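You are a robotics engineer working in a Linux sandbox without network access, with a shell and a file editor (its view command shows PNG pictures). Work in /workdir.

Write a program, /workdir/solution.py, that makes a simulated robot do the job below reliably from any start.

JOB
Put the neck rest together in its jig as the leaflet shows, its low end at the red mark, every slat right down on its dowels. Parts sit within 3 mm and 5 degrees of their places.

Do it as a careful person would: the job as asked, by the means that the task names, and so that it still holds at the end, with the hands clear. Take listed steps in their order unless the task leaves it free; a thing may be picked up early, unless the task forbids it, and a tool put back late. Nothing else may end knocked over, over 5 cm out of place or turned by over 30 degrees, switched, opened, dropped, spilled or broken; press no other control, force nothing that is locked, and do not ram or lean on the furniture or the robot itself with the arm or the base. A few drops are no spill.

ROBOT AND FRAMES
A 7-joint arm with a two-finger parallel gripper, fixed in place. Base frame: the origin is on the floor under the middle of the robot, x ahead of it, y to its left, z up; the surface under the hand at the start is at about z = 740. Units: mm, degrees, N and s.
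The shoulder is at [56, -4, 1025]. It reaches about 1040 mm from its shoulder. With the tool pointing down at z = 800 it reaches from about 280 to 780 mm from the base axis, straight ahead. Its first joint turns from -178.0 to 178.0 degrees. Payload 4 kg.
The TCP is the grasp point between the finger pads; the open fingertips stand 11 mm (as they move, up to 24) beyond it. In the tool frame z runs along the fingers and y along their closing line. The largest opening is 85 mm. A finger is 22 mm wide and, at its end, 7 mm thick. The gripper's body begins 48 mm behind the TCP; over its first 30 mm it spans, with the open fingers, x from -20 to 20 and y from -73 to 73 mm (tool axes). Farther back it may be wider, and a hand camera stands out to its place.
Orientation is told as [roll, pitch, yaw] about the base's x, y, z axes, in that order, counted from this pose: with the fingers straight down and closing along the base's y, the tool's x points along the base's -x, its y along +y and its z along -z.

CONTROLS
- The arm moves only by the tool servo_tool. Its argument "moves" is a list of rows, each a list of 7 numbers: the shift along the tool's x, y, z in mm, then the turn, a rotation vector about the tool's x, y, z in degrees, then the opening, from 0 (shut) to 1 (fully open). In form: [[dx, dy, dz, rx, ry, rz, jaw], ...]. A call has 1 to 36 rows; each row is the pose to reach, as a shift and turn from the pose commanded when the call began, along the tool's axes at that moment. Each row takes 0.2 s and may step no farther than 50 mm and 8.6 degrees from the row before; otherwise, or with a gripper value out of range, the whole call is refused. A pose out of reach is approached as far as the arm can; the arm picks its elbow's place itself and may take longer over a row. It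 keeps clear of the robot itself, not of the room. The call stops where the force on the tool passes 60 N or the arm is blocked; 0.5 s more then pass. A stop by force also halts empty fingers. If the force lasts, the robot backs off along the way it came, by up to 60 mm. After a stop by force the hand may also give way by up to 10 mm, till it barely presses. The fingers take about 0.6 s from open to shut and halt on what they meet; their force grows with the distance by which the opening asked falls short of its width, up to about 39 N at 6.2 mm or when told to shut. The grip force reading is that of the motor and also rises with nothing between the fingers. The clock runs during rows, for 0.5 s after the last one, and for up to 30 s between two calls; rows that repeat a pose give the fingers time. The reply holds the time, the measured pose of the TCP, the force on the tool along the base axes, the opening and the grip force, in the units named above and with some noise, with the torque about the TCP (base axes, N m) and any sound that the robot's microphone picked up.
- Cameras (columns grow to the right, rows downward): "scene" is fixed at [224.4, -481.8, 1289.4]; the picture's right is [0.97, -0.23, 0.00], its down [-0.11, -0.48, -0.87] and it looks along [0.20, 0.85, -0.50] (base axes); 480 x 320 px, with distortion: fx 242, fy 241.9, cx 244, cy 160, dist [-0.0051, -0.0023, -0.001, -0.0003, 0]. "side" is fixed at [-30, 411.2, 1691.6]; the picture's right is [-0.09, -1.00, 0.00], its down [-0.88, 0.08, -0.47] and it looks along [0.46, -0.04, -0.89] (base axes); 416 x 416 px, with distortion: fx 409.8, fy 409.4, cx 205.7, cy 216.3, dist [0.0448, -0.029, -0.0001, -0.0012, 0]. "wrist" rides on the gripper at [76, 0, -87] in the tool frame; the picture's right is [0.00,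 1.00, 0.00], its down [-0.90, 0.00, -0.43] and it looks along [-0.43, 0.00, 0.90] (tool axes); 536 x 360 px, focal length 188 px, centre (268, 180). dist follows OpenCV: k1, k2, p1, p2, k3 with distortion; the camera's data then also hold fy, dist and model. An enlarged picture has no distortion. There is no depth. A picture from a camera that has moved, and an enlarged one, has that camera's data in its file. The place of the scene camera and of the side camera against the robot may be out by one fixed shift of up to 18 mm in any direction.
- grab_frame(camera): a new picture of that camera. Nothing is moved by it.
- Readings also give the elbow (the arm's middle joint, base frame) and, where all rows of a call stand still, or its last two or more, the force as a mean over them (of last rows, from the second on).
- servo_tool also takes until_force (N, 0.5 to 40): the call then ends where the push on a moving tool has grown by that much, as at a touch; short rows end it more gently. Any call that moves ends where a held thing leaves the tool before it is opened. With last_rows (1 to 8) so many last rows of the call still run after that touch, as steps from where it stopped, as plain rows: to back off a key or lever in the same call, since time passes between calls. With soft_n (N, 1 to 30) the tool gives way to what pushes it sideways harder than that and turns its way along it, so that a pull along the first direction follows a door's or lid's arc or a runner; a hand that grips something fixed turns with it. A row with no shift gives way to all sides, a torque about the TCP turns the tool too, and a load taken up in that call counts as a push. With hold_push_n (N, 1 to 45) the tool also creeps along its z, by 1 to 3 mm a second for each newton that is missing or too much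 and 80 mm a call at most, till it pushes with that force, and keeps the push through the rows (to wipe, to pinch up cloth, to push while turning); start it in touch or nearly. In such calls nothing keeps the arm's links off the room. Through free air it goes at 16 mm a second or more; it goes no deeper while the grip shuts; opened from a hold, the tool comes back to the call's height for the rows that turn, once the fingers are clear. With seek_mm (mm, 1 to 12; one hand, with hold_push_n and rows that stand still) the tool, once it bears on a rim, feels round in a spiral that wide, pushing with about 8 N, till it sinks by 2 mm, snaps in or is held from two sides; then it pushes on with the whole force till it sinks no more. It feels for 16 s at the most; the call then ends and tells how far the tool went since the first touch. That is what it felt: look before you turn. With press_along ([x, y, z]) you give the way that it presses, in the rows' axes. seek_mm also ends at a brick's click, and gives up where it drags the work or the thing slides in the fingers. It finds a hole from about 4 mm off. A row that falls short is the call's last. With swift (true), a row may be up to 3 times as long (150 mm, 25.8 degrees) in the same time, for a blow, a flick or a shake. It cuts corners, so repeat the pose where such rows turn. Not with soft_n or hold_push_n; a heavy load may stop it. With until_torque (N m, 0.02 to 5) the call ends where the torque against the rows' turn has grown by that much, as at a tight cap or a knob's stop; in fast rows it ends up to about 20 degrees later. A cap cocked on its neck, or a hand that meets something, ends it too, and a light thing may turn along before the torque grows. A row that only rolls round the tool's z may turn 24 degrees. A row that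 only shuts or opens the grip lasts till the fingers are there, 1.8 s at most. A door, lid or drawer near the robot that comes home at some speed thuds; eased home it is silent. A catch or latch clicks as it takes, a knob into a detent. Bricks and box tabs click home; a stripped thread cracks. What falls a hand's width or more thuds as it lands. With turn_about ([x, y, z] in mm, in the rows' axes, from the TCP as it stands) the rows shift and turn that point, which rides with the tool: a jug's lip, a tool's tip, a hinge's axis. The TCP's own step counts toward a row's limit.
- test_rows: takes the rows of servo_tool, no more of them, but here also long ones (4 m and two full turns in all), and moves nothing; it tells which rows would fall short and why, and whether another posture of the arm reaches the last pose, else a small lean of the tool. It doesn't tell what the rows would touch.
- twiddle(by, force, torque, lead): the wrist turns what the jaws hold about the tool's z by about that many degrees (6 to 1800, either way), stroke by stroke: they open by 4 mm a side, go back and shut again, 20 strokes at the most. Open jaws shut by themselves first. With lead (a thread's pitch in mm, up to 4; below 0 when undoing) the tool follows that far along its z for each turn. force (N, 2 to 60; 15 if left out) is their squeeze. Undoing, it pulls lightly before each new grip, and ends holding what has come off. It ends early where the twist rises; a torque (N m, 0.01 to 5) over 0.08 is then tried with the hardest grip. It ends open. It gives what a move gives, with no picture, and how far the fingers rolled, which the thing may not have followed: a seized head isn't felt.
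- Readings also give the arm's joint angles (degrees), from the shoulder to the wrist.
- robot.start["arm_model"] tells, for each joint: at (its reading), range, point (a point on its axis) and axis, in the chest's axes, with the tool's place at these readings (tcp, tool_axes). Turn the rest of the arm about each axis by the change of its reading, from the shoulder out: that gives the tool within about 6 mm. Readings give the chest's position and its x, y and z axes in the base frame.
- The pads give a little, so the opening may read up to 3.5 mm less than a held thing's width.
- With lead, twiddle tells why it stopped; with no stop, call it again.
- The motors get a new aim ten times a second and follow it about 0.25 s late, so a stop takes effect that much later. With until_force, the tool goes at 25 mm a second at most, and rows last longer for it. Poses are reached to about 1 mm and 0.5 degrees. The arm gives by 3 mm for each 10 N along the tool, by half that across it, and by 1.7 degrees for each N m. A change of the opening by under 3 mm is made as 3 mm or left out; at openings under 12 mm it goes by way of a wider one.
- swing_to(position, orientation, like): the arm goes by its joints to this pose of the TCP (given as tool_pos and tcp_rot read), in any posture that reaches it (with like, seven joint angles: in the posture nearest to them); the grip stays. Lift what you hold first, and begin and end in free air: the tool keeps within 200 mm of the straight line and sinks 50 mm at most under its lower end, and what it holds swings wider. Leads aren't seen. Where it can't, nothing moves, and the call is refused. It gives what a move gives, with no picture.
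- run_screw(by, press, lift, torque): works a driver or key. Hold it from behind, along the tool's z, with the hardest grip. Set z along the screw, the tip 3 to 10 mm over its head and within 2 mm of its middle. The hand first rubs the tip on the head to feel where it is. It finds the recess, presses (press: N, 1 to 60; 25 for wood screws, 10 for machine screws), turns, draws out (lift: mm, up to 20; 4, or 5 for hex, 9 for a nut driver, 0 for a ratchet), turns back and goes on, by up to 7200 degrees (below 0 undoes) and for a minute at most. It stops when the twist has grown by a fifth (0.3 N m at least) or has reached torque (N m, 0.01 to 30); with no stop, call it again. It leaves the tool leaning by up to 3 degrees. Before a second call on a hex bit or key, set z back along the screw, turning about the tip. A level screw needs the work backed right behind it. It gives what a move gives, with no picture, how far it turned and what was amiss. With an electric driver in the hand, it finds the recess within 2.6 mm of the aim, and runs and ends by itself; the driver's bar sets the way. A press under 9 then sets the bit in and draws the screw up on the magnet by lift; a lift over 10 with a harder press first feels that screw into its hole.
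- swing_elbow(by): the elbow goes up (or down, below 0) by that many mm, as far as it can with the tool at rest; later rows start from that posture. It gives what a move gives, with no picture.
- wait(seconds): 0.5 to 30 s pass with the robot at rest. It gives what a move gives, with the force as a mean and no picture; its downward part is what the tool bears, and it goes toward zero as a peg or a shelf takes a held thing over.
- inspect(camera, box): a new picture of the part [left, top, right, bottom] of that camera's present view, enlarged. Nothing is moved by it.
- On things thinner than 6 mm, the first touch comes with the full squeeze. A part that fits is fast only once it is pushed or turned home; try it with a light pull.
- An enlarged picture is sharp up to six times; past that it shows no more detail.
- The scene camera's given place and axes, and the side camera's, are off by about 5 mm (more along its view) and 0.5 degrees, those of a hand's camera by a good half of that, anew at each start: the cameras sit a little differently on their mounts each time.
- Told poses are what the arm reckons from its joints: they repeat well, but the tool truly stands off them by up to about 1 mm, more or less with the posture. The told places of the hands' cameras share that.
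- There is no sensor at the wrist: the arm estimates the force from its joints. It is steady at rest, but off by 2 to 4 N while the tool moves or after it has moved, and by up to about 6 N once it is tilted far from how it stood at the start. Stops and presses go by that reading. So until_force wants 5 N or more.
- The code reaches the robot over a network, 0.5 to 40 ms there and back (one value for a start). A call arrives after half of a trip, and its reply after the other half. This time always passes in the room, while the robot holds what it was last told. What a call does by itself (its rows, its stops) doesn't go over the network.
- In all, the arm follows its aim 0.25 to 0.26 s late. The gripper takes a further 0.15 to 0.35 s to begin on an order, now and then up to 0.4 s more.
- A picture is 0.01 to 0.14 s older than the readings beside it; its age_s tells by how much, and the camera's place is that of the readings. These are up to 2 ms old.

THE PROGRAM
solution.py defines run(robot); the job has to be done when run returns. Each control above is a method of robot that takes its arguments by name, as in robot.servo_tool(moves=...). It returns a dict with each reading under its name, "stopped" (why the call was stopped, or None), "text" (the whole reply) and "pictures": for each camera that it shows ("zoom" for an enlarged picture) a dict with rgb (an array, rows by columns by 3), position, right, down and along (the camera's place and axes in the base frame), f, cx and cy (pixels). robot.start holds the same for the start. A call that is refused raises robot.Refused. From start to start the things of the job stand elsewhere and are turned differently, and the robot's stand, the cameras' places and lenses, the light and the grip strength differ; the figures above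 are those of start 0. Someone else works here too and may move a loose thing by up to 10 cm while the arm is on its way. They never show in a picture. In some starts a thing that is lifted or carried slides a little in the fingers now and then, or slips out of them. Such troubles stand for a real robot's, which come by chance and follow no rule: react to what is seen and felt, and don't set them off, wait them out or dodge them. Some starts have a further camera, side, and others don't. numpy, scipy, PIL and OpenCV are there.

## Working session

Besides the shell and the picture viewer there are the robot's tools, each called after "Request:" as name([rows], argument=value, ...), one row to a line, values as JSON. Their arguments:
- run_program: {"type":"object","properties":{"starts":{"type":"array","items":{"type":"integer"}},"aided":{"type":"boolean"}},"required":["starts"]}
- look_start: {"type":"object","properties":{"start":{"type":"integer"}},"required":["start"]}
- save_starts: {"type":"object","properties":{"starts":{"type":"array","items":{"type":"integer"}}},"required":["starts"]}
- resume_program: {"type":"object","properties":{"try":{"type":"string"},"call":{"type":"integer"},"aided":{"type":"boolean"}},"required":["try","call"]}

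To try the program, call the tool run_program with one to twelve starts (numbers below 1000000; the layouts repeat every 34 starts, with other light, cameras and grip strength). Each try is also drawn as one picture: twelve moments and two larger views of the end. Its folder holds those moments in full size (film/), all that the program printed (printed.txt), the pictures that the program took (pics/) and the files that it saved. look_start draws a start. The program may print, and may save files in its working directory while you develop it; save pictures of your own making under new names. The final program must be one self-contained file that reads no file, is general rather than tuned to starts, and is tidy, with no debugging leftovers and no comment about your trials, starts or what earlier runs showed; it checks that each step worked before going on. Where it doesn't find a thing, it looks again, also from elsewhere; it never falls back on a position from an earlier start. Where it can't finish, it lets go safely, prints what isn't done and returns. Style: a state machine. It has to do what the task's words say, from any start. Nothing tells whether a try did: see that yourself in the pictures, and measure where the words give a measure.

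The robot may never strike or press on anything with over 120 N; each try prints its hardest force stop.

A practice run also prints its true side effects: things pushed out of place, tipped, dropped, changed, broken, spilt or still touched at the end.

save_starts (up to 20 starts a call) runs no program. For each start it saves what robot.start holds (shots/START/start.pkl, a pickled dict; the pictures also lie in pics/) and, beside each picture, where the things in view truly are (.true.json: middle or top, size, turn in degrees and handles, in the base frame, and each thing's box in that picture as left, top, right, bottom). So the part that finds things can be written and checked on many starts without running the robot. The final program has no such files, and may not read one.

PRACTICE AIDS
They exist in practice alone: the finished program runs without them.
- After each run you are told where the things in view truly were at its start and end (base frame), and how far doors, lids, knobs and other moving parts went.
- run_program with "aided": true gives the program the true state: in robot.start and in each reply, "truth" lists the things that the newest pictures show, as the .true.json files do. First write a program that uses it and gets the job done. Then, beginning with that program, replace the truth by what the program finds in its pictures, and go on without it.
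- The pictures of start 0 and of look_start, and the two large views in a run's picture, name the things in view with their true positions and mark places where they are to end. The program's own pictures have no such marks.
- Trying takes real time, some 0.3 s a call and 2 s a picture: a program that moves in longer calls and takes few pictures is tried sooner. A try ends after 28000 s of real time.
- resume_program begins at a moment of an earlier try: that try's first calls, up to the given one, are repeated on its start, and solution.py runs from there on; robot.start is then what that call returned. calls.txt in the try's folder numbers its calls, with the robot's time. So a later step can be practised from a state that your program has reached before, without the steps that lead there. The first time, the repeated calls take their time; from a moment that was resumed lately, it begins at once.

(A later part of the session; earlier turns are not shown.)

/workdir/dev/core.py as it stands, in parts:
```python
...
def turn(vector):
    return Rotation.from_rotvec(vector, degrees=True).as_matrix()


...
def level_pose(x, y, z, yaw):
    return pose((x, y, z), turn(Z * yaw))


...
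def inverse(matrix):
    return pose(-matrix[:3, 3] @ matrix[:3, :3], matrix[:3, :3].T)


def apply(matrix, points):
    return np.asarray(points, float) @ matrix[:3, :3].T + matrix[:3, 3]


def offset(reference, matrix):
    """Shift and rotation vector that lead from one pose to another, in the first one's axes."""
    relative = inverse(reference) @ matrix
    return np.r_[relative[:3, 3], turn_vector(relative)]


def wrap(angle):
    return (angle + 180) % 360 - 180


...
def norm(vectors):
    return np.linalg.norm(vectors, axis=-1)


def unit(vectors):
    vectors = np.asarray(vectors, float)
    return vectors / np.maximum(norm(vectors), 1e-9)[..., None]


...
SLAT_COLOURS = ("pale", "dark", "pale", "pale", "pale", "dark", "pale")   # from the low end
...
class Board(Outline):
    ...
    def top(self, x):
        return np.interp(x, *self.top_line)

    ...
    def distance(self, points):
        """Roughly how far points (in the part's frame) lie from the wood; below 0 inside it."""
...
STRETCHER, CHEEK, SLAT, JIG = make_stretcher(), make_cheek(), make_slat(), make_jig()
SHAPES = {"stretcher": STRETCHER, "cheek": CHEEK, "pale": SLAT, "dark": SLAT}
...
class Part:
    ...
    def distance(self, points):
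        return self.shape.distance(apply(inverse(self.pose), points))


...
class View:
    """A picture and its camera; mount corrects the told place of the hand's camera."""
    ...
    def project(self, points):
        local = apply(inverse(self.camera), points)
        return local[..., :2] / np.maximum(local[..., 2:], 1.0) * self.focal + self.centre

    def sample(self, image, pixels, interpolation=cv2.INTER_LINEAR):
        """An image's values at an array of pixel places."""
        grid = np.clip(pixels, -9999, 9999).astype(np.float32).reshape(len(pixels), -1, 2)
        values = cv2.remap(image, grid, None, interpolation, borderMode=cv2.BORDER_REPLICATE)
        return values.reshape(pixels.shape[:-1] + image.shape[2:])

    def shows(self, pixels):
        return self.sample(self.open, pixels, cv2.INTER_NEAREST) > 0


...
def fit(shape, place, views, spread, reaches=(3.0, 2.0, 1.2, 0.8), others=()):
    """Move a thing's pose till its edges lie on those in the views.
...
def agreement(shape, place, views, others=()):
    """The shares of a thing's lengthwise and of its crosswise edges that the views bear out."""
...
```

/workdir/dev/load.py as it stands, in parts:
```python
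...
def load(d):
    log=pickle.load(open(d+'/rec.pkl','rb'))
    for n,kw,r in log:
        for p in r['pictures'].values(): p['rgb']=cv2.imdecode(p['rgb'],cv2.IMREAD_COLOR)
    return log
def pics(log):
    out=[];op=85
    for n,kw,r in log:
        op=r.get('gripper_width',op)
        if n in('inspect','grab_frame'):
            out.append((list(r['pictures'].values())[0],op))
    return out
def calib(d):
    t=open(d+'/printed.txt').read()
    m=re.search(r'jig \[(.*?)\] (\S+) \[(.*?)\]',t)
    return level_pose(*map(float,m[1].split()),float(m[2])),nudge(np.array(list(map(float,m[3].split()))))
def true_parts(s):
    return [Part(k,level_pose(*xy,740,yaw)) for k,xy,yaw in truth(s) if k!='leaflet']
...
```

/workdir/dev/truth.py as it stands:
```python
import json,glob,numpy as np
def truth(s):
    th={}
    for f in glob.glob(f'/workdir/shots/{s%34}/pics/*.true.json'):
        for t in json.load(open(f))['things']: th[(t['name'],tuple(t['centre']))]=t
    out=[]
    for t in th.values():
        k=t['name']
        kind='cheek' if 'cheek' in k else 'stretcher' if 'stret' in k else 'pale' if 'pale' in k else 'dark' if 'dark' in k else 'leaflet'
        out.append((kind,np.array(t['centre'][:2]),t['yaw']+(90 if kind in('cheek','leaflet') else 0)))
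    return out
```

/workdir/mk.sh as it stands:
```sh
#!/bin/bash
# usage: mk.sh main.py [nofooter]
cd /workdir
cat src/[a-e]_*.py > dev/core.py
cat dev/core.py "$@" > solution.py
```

View /workdir/view/a.png

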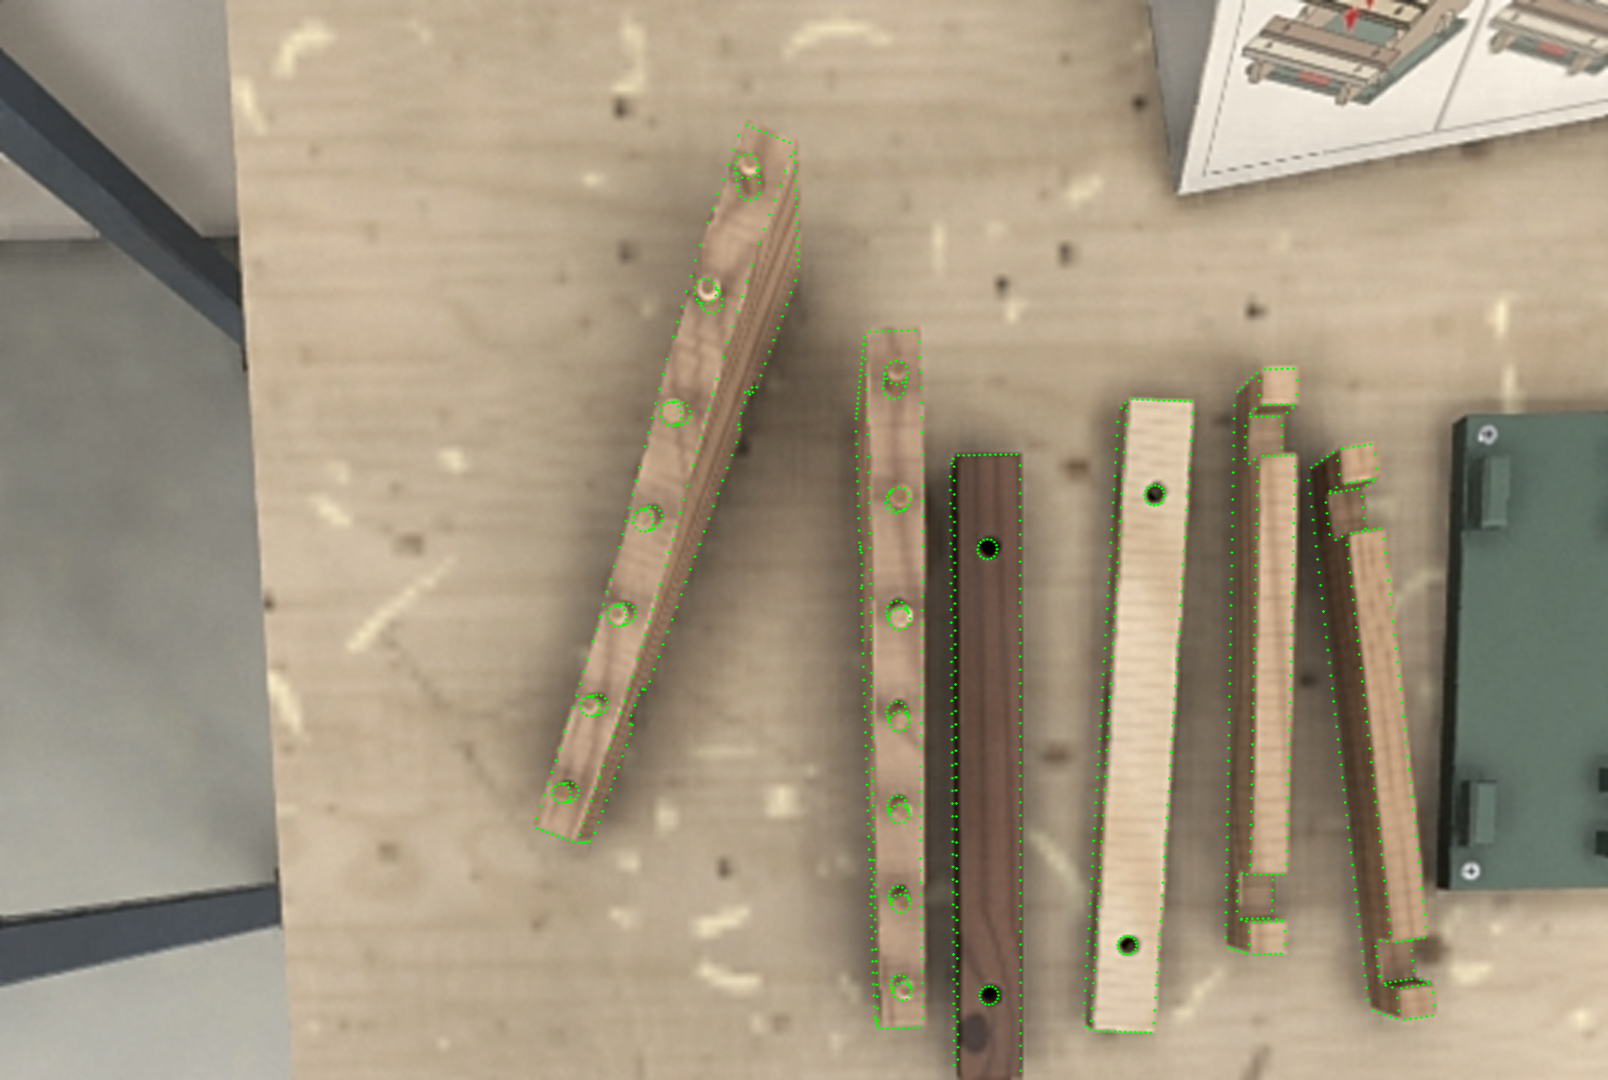

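```bash
cd /workdir && cat > src/d_find.py <<'E'
# ----------------------------------------------------------------------------- finding parts

def ramp(values, low, high):
    return np.clip((values - low) / (high - low), 0, 1)


def wood_maps(view):
    """For each kind of part, how much each pixel looks like its upper face, judged against the bench."""
    colour = cv2.GaussianBlur(view.colour, (0, 0), 0.7)
    light, red = colour.mean(2), colour[..., 0] - colour[..., 1]
    warm = (view.open > 0) & (colour[..., 0] - colour[..., 2] > 0.08)
    warm |= not warm.any()
    red, shade = red - np.median(red[warm]), light - np.median(light[warm])
    weight = (warm & (shade > -0.35)).astype(np.float32) + 1e-3
    nearby = cv2.blur(light * weight, (91, 91)) / cv2.blur(weight, (91, 91))
    brown = ramp(red, 0.02, 0.045) * ramp(red, 0.13, 0.1) * ramp(shade, -0.5, -0.15)
    return {"stretcher": brown, "cheek": brown, "dark": ramp(red, 0.07, 0.1) * ramp(shade, -0.15, -0.3),
            "pale": ramp(light - nearby, 0.0, 0.12) * ramp(red, 0.05, 0.025) * warm}


def guesses(view, likeness, shape, level, count):
    """The likeliest poses of a part that stands at this level, by the look of its upper face."""
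    def face(xs, ys):
        return np.array([(x, y, shape.top(x)) for x in xs for y in ys])

    def looks(points, spots, yaws):
        pixels = view.project(spots[:, None] + points @ turn(Z * yaws[:, None]).transpose(0, 2, 1))
        return (view.sample(likeness, pixels) * view.shows(pixels)).mean(1)

    length, half = shape.half_length, shape.thickness / 2
    xs = np.linspace(4 - length, length - 4, 12)
    axis = np.arange(-900.0, 900.0, 4.0)
    spots = np.stack([*np.meshgrid(axis, axis), np.full((len(axis),) * 2, level)], -1) + view.eye * (1, 1, 0)
    pixels = view.project(spots + Z * shape.top(0))
    spots = spots[(view.sample(likeness, pixels) > 0.6) & view.shows(pixels)]
    found = [np.zeros((0, 5))]
    for yaw in np.arange(0.0, 360 if shape is CHEEK else 180, 2.0) * (len(spots) > 0):
        yaws = np.array([yaw])
        kept = spots[looks(face(xs[1::3], [0]), spots, yaws) > 0.5] if len(spots) else spots
        if len(kept):
            score = (looks(face(xs, (3 - half, 0, half - 3)), kept, yaws)
                     - 0.5 * looks(face(xs, (-half - 4, half + 4)), kept, yaws)
                     - 0.3 * looks(face((-length - 5, length + 5), (3 - half, 0, half - 3)), kept, yaws)
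                     + 0.2 * looks(face((4 - length, length - 4), (3 - half, 0, half - 3)), kept, yaws))
            found.append(np.column_stack([kept, np.full(len(kept), yaw), score])[score > 0.5])
    found, places = np.vstack(found), []
    while len(found) and len(places) < count:
        best = found[found[:, 4].argmax()]
        places.append(level_pose(*best[:4]))
        near = apply(inverse(places[-1]), found[:, :3])
        turned = abs(wrap(found[:, 3] - best[3]) if shape is CHEEK else wrap(2 * (found[:, 3] - best[3])) / 2)
        found = found[(abs(near[:, 0]) > 60) | (abs(near[:, 1]) > half + 3) | (turned > 12)]
    return places
E
./mk.sh; cat > dev/det.py <<'E'
from load import *
import time
FLAT=(8,8,0,0,0,4)
def err(p,place):
    o=offset(p.pose,place); 
    if p.kind!='cheek': o[5]=wrap(2*o[5])/2
    return o[[0,1,5]]
for d in sorted(glob.glob('runs/010*'))[:int(sys.argv[1])]:
    s=int(d.split('start')[1]); jig,mount=calib(d); P=pics(load(d)); parts=true_parts(s)
    vs=[View(p,mount,o) for p,o in P[-4:]]
    print('start',s)
    for vi,pair in ((0,vs[:2]),(2,vs[2:]),(3,vs[2:])):
        v=vs[vi]; t=time.time(); maps=wood_maps(v)
        if s==34 and vi==2: cv2.imwrite('view/a.png',np.vstack([np.hstack([maps['cheek'],maps['dark']]),np.hstack([maps['pale'],maps['pale']*0])])*255)
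        for kind,shape in SHAPES.items():
            for g in guesses(v,maps[kind],shape,740.,7):
                f=fit(shape,g,pair,FLAT,(6,4,2.5,1.8)); a=agreement(shape,f,pair)
                m=[p for p in parts if p.kind==kind and (abs(err(p,f))<(4,3,2)).all()]
                print(vi,kind,'OK ' if m else '   ',np.array(a),*([err(m[0],g),err(m[0],f)] if m else []))
        print(time.time()-t)
E
python3 dev/det.py 2
```

```text
start 34
0 pale OK  [0.98 0.79] [-3.25 -0.62  0.  ] [-1.36 -0.89 -0.29]
0 pale OK  [0.92 0.82] [-3.33 -1.34  0.  ] [-0.58 -0.05  0.22]
0 pale OK  [0.94 0.87] [-1.87 -1.43  0.  ] [-0.93 -0.51 -0.19]
0 pale OK  [0.77 0.93] [ 0.84 -1.46 -1.  ] [-0.9  -0.24 -0.1 ]
0 pale     [0.69 0.18]
0 pale     [0.73 0.13]
0 pale     [0.56 0.26]
0 dark OK  [0.92 0.97] [-0.45 -1.41  0.  ] [-0.93  0.32  0.24]
0 dark     [0.73 0.3 ]
0 dark     [0.64 0.29]
0.393524169921875
2 stretcher OK  [0.84 0.93] [ 1.95  0.15 -1.  ] [-1.41 -0.76 -0.33]
2 stretcher OK  [0.91 0.82] [ 1.51  2.03 -1.  ] [ 0.34  0.75 -0.06]
2 stretcher     [0.5  0.42]
2 stretcher     [0.68 0.29]
2 stretcher     [0.53 0.42]
2 stretcher     [0.66 0.51]
2 stretcher     [0.59 0.4 ]
2 cheek OK  [0.83 0.79] [-3.05  0.64  1.  ] [-0.18 -1.01  0.19]
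2 cheek OK  [0.92 0.82] [-2.99 -3.39  1.  ] [-0.16 -0.17 -0.01]
2 cheek     [0.51 0.42]
2 cheek     [0.44 0.34]
2 cheek     [0.41 0.37]
2 cheek     [0.46 0.39]
2 cheek     [0.32 0.27]
2 pale OK  [0.95 0.89] [ 0.87 -0.18  1.  ] [1.42 1.06 0.2 ]
2 pale     [0.66 0.35]
2 pale     [0.67 0.13]
2 dark OK  [0.83 0.94] [-2.29 -1.27  1.  ] [-0.27 -0.64 -0.15]
2 dark     [0.67 0.27]
2 dark     [0.73 0.26]
0.9568185806274414
3 stretcher OK  [0.91 0.82] [-0.91  0.46 -1.  ] [ 0.34  0.75 -0.06]
3 stretcher OK  [0.84 0.92] [ 1.6 -1.2 -1. ] [-1.42 -0.76 -0.32]
3 stretcher     [0.58 0.47]
3 stretcher     [0.62 0.44]
3 stretcher     [0.49 0.36]
3 stretcher     [0.57 0.45]
3 stretcher     [0.46 0.23]
3 cheek OK  [0.92 0.82] [-3.35  0.92  1.  ] [-0.17 -0.17 -0.01]
3 cheek     [0.56 0.38]
3 cheek OK  [0.83 0.79] [-3.3  -0.72 -1.  ] [-0.18 -1.01  0.19]
3 cheek     [0.5  0.43]
3 cheek     [0.48 0.38]
3 cheek     [0.44 0.28]
3 cheek     [0.46 0.34]
3 pale OK  [0.95 0.89] [1.27 1.15 1.  ] [1.42 1.06 0.2 ]
3 pale     [0.69 0.3 ]
3 pale     [0.64 0.49]
3 dark OK  [0.84 0.94] [ 0.19  0.22 -1.  ] [-0.27 -0.65 -0.15]
3 dark     [0.69 0.29]
3 dark     [0.74 0.27]
0.8897325992584229
start 35
0 pale OK  [0.73 0.64] [-0.95  0.12 -1.  ] [ 0.11 -0.16 -0.05]
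0 pale OK  [0.87 0.6 ] [1.1  0.73 0.  ] [ 0.51 -0.35  0.04]
0 pale OK  [0.92 0.64] [0.1  0.76 0.  ] [ 0.09 -0.29 -0.13]
0 pale OK  [0.78 0.67] [0.94 1.84 0.  ] [-0.1   0.16  0.49]
0 pale     [0.71 0.18]
0 pale     [0.53 0.14]
0 pale     [0.53 0.28]
0 dark OK  [0.91 0.65] [ 1.07 -1.23  0.  ] [ 0.51 -0.32  0.05]
0 dark     [0.69 0.16]
0 dark     [0.72 0.26]
0.4027698040008545
2 stretcher OK  [0.89 0.75] [ 1.83 -1.    0.  ] [ 0.1  -0.47  0.55]
2 stretcher OK  [0.92 0.7 ] [-1.15  1.02 -1.  ] [ 1.22 -0.08 -0.18]
2 stretcher     [0.45 0.36]
2 stretcher     [0.36 0.26]
2 stretcher     [0.39 0.35]
2 stretcher     [0.68 0.31]
2 stretcher     [0.59 0.3 ]
2 cheek OK  [0.8  0.74] [-3.13 -1.12  0.  ] [ 0.69 -0.55  0.52]
2 cheek     [0.38 0.33]
2 cheek OK  [0.87 0.78] [-2.95 -3.22 -0.  ] [ 0.07 -0.15  0.56]
2 cheek     [0.42 0.37]
2 cheek     [0.4  0.26]
2 cheek     [0.37 0.26]
2 cheek     [0.35 0.26]
2 pale OK  [0.83 0.56] [ 0.83 -1.    0.  ] [ 0.52 -0.06  0.23]
2 pale     [0.66 0.17]
2 pale     [0.73 0.29]
2 dark OK  [0.69 0.69] [ 1.83 -0.    0.  ] [ 0.19 -1.07  0.51]
2 dark     [0.51 0.26]
2 dark     [0.71 0.32]
2 dark     [0.44 0.4 ]
2 dark     [0.36 0.3 ]
0.9727516174316406
3 stretcher OK  [0.89 0.74] [ 0.09 -0.2   0.  ] [ 0.09 -0.47  0.55]
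3 stretcher OK  [0.92 0.7 ] [ 1.12  1.79 -1.  ] [ 1.22 -0.08 -0.18]
3 stretcher     [0.42 0.39]
3 stretcher     [0.52 0.38]
3 stretcher     [0.5  0.32]
3 stretcher     [0.39 0.36]
3 stretcher     [0.45 0.29]
3 cheek OK  [0.8  0.74] [-0.9  -0.23  0.  ] [ 0.69 -0.55  0.52]
3 cheek OK  [0.87 0.78] [-1.03  1.74 -0.  ] [ 0.07 -0.15  0.56]
3 cheek     [0.46 0.34]
3 cheek     [0.42 0.38]
3 cheek     [0.46 0.4 ]
3 cheek     [0.37 0.23]
3 cheek     [0.39 0.3 ]
3 pale OK  [0.83 0.56] [ 3.09 -0.2   0.  ] [ 0.53 -0.06  0.23]
3 pale     [0.65 0.16]
3 pale     [0.75 0.32]
3 pale     [0.31 0.15]
3 pale     [0.27 0.18]
3 dark OK  [0.69 0.69] [0.09 0.8  0.  ] [ 0.2  -0.99  0.54]
3 dark     [0.69 0.22]
3 dark     [0.56 0.21]
0.9345288276672363[ WARN:0@0.747] global loadsave.cpp:1063 imwrite_ Unsupported depth image for selected encoder is fallbacked to CV_8U.
```

View /workdir/view/a.png

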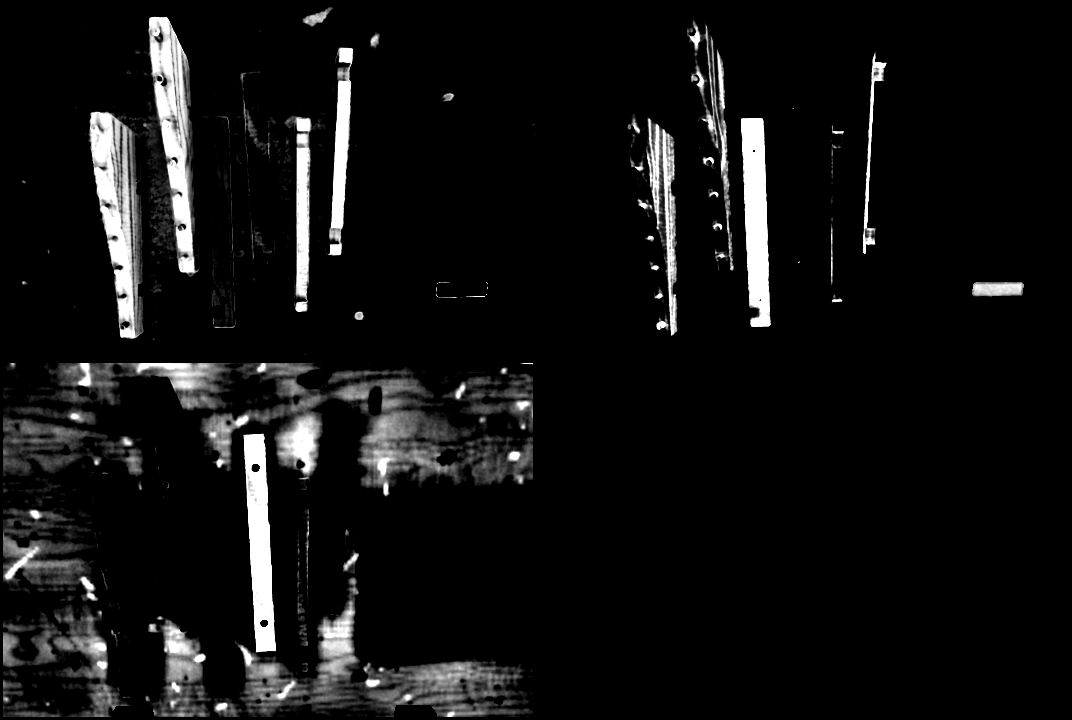

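```bash
cd /workdir && cat >> src/d_find.py <<'E'


ON_A_LEVEL = (8, 8, 0, 0, 0, 4)      # how far a guess at a standing part's pose may be out


def face_points(shape):
    return np.array([(x, 0, shape.top(x)) for x in np.linspace(-0.95, 0.95, 20) * shape.half_length])


def in_sight(view, points, others):
    """Which points a view shows, with none of these parts in front of them."""
    rays = points[:, None] + unit(view.eye - points)[:, None] * np.linspace(1.5, 150, 30)[:, None]
    seen = view.shows(view.project(points))
    for other in others:
        seen &= (other.distance(rays) > -0.3).all(1)
    return seen


def find_parts(views, kinds, level, known):
    """Parts of these kinds (as many as are listed, at most) that stand at a level, other than known ones."""
    maps, candidates = [wood_maps(view) for view in views], []
    for kind in set(kinds):
        for view, wood in zip(views, maps):
            for place in guesses(view, wood[kind], SHAPES[kind], level, 4 + kinds.count(kind)):
                place = fit(SHAPES[kind], place, views, ON_A_LEVEL, (6.0, 4.0, 2.5, 1.8), known)
                candidates.append((np.prod(agreement(SHAPES[kind], place, views, known)), Part(kind, place)))
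    found, missing = [], list(kinds)
    for _, part in sorted(candidates, key=lambda c: -c[0]):
        others, face = known + found, apply(part.pose, face_points(part.shape))
        if part.kind not in missing or any(other.distance(face - 5 * Z).min() < 2 for other in others):
            continue
        wooden = [view.sample(wood[part.kind], view.project(face)) * in_sight(view, face, others)
                  for view, wood in zip(views, maps)]
        lengthwise, crosswise = agreement(part.shape, part.pose, views, others)
        if np.max(wooden, 0).mean() > 0.55 and lengthwise > 0.6 and crosswise > 0.5:
            found.append(part)
            missing.remove(part.kind)
    return found
E
./mk.sh; cat > dev/det.py <<'E'
from load import *
import time
def err(p,place):
    o=offset(p.pose,place); 
    if p.kind!='cheek': o[5]=wrap(2*o[5])/2
    return o[[0,1,5]]
ALL=['stretcher']*2+['cheek']*2+list(SLAT_COLOURS)
for d in sorted(glob.glob('runs/010*')):
    s=int(d.split('start')[1]); jig,mount=calib(d); P=pics(load(d)); parts=true_parts(s)
    vs=[View(p,mount,o) for p,o in P[-4:]]
    for sets in ((vs[:2],vs[2:]),([vs[0]],[vs[3]]),([vs[1]],[vs[2]])):
        t=time.time(); found=[]
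        for pair in sets: found+=find_parts(pair,ALL,740.,found)
        E=[];bad=0
        for f in found:
            m=[p for p in parts if p.kind==f.kind and (abs(err(p,f.pose))<(4,3,2)).all()]
            if m: E.append(err(m[0],f.pose))
            else: bad+=1
        print(s,len(E),'bad',bad,abs(np.array(E)).max(0),round(time.time()-t,1))
E
python3 dev/det.py
```

```text
34 11 bad 0 [1.42 1.06 0.33] 3.3
34 11 bad 0 [1.66 1.14 0.32] 1.1
34 11 bad 0 [1.47 1.39 0.41] 1.2
35 11 bad 0 [1.22 0.99 0.56] 3.5
35 11 bad 0 [1.07 0.96 0.61] 1.2
35 10 bad 0 [1.24 1.22 0.57] 1.2
40 11 bad 0 [1.59 1.74 0.63] 3.6
40 11 bad 0 [1.49 1.78 0.55] 1.2
40 10 bad 0 [1.61 2.28 0.7 ] 1.2
43 10 bad 0 [1.62 0.77 0.91] 3.4
43 10 bad 0 [2.7  0.95 0.93] 1.2
43 9 bad 1 [1.19 0.78 0.94] 1.2
45 11 bad 0 [1.4  0.72 0.6 ] 3.8
45 11 bad 0 [1.18 0.82 0.62] 1.3
45 11 bad 0 [1.62 0.58 0.65] 1.3
47 11 bad 0 [1.31 1.4  0.34] 3.9
47 11 bad 0 [1.32 1.35 0.34] 1.3
47 11 bad 0 [1.29 1.73 0.39] 1.4
48 10 bad 0 [1.36 1.6  0.63] 3.5
48 11 bad 0 [2.76 1.86 0.64] 1.3
48 10 bad 0 [1.2  1.31 0.6 ] 1.2
64 11 bad 0 [1.87 1.5  0.77] 4.2
64 11 bad 0 [2.03 1.62 0.74] 1.4
64 10 bad 0 [2.06 1.31 0.97] 1.4
```

```bash
cd /workdir && python3 - <<'E'
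s=open('src/d_find.py').read()
old=s[s.index("        wooden = [view.sample"):s.index("            found.append(part)")]
new="""        part.pose = fit(part.shape, part.pose, views, ON_A_LEVEL, (4.0, 2.5, 1.8), others)
        face = apply(part.pose, face_points(part.shape))
        wooden = [view.sample(wood[part.kind], view.project(face)) * in_sight(view, face, others)
                  for view, wood in zip(views, maps)]
        lengthwise, crosswise = agreement(part.shape, part.pose, views, others)
        if np.max(wooden, 0).mean() > 0.55 and lengthwise > 0.6 and crosswise > 0.5:
"""
s=s.replace(old,new)
open('src/d_find.py','w').write(s)
E
./mk.sh; cat > dev/det2.py <<'E'
from load import *
import core
def err(p,place):
    o=offset(p.pose,place); 
    if p.kind!='cheek': o[5]=wrap(2*o[5])/2
    return o[[0,1,5]]
for s in (43,48):
    d=f'runs/010_start{s}'; jig,mount=calib(d); P=pics(load(d)); parts=true_parts(s)
    vs=[View(p,mount,o) for p,o in P[-4:]][2:]
    for v in vs:
        for g in guesses(v,wood_maps(v)['cheek'],CHEEK,740.,8):
            f=fit(CHEEK,g,vs,ON_A_LEVEL,(6,4,2.5,1.8))
            p=min([p for p in parts if p.kind=='cheek'],key=lambda p:norm(err(p,g)))
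            print(s,err(p,g),err(p,f),np.array(agreement(CHEEK,f,vs)))
    for p in parts:
        if p.kind=='cheek': print('true',agreement(CHEEK,p.pose,vs),agreement(CHEEK,p.pose,vs,[q for q in parts if q is not p]))
E
python3 dev/det2.py
```

```text
43 [  22.2    8.2 -168. ] [  22.61    7.64 -168.75] [0.45 0.41]
43 [  15.7     0.54 -170.  ] [  15.33    1.   -169.76] [0.54 0.38]
43 [-14.72   0.36   0.  ] [-15.49   1.83   0.02] [0.64 0.46]
43 [-1.37 -4.82 -2.  ] [-0.94 -1.86 -0.87] [0.66 0.62]
43 [ -52.27   -3.93 -170.  ] [ -52.19   -4.26 -169.88] [0.52 0.39]
43 [ -23.98 -165.67   -4.  ] [ -24.57 -167.72   -3.65] [0.52 0.41]
43 [ -13.36 -205.46    0.  ] [ -14.46 -206.29   -0.17] [0.44 0.41]
43 [ -52.26 -165.18  176.  ] [ -51.9  -166.04  175.74] [0.53 0.5 ]
43 [  7.7   -0.39 178.  ] [  6.31  -0.11 178.62] [0.57 0.42]
43 [-3.62 -0.19  0.  ] [-1.13  0.16  0.49] [0.86 0.73]
43 [  25.41    1.42 -180.  ] [  26.03    2.62 -179.84] [0.66 0.42]
43 [-14.18   2.11   0.  ] [-15.24   1.9    0.1 ] [0.67 0.46]
43 [-65.83   0.89   0.  ] [-65.02   0.76   0.14] [0.52 0.41]
43 [ -36.81    2.51 -180.  ] [ -36.86    2.44 -179.66] [0.55 0.36]
43 [-31.84 -37.18 178.  ] [-32.76 -38.72 178.23] [0.55 0.43]
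43 [-34.72 -39.96   0.  ] [-34.96 -38.81   0.21] [0.56 0.41]
true (np.float64(0.7426481536500522), np.float64(0.6510216343256593)) (np.float64(0.7426481536500522), np.float64(0.6510216343256593))
true (np.float64(0.6291603626568076), np.float64(0.5915765520498809)) (np.float64(0.6344074155220111), np.float64(0.5915765520498809))
48 [-1.54  0.81  0.  ] [ 0.2  -0.43 -0.01] [0.77 0.49]
48 [-0.51 -3.13  0.  ] [-0.62 -0.12 -0.18] [0.72 0.55]
48 [  -1.54    0.81 -168.  ] [  -1.98    0.21 -168.02] [0.46 0.39]
48 [  23.49    0.87 -172.  ] [  24.27    0.22 -171.76] [0.45 0.32]
48 [ -16.51 -167.13  178.  ] [ -17.77 -168.19  177.23] [0.37 0.3 ]
48 [ -68.51 -223.13  178.  ] [ -69.07 -223.02  177.6 ] [0.38 0.31]
48 [   3.49 -167.13    2.  ] [   3.37 -165.33    2.86] [0.4  0.28]
48 [  62.28    7.05 -168.  ] [  63.13    6.55 -168.17] [0.39 0.33]
48 [-3.23 -0.88  0.  ] [-0.82 -0.56 -0.04] [0.77 0.56]
48 [-2.25 -0.76  0.  ] [-0.68 -0.12 -0.18] [0.73 0.55]
48 [ 17.75  -0.76 178.  ] [ 17.7   -0.7  177.85] [0.47 0.38]
48 [  0.77  -0.74 180.  ] [   0.81   -0.93 -179.98] [0.53 0.34]
48 [-21.82 -41.55   2.  ] [-24.47 -42.19   2.39] [0.45 0.31]
48 [ -34.25 -156.76    8.  ] [ -35.07 -158.27    7.18] [0.32 0.33]
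48 [  17.75 -156.76  172.  ] [  17.29 -156.36  173.  ] [0.31 0.34]
48 [ 64.73   1.5  180.  ] [  64.97   -0.67 -179.82] [0.51 0.4 ]
true (np.float64(0.7144523851382427), np.float64(0.5422152650577051)) (np.float64(0.7144523851382427), np.float64(0.5422152650577051))
true (np.float64(0.6846382949287437), np.float64(0.5365984084114196)) (np.float64(0.7160091682886466), np.float64(0.536832264056221))
```

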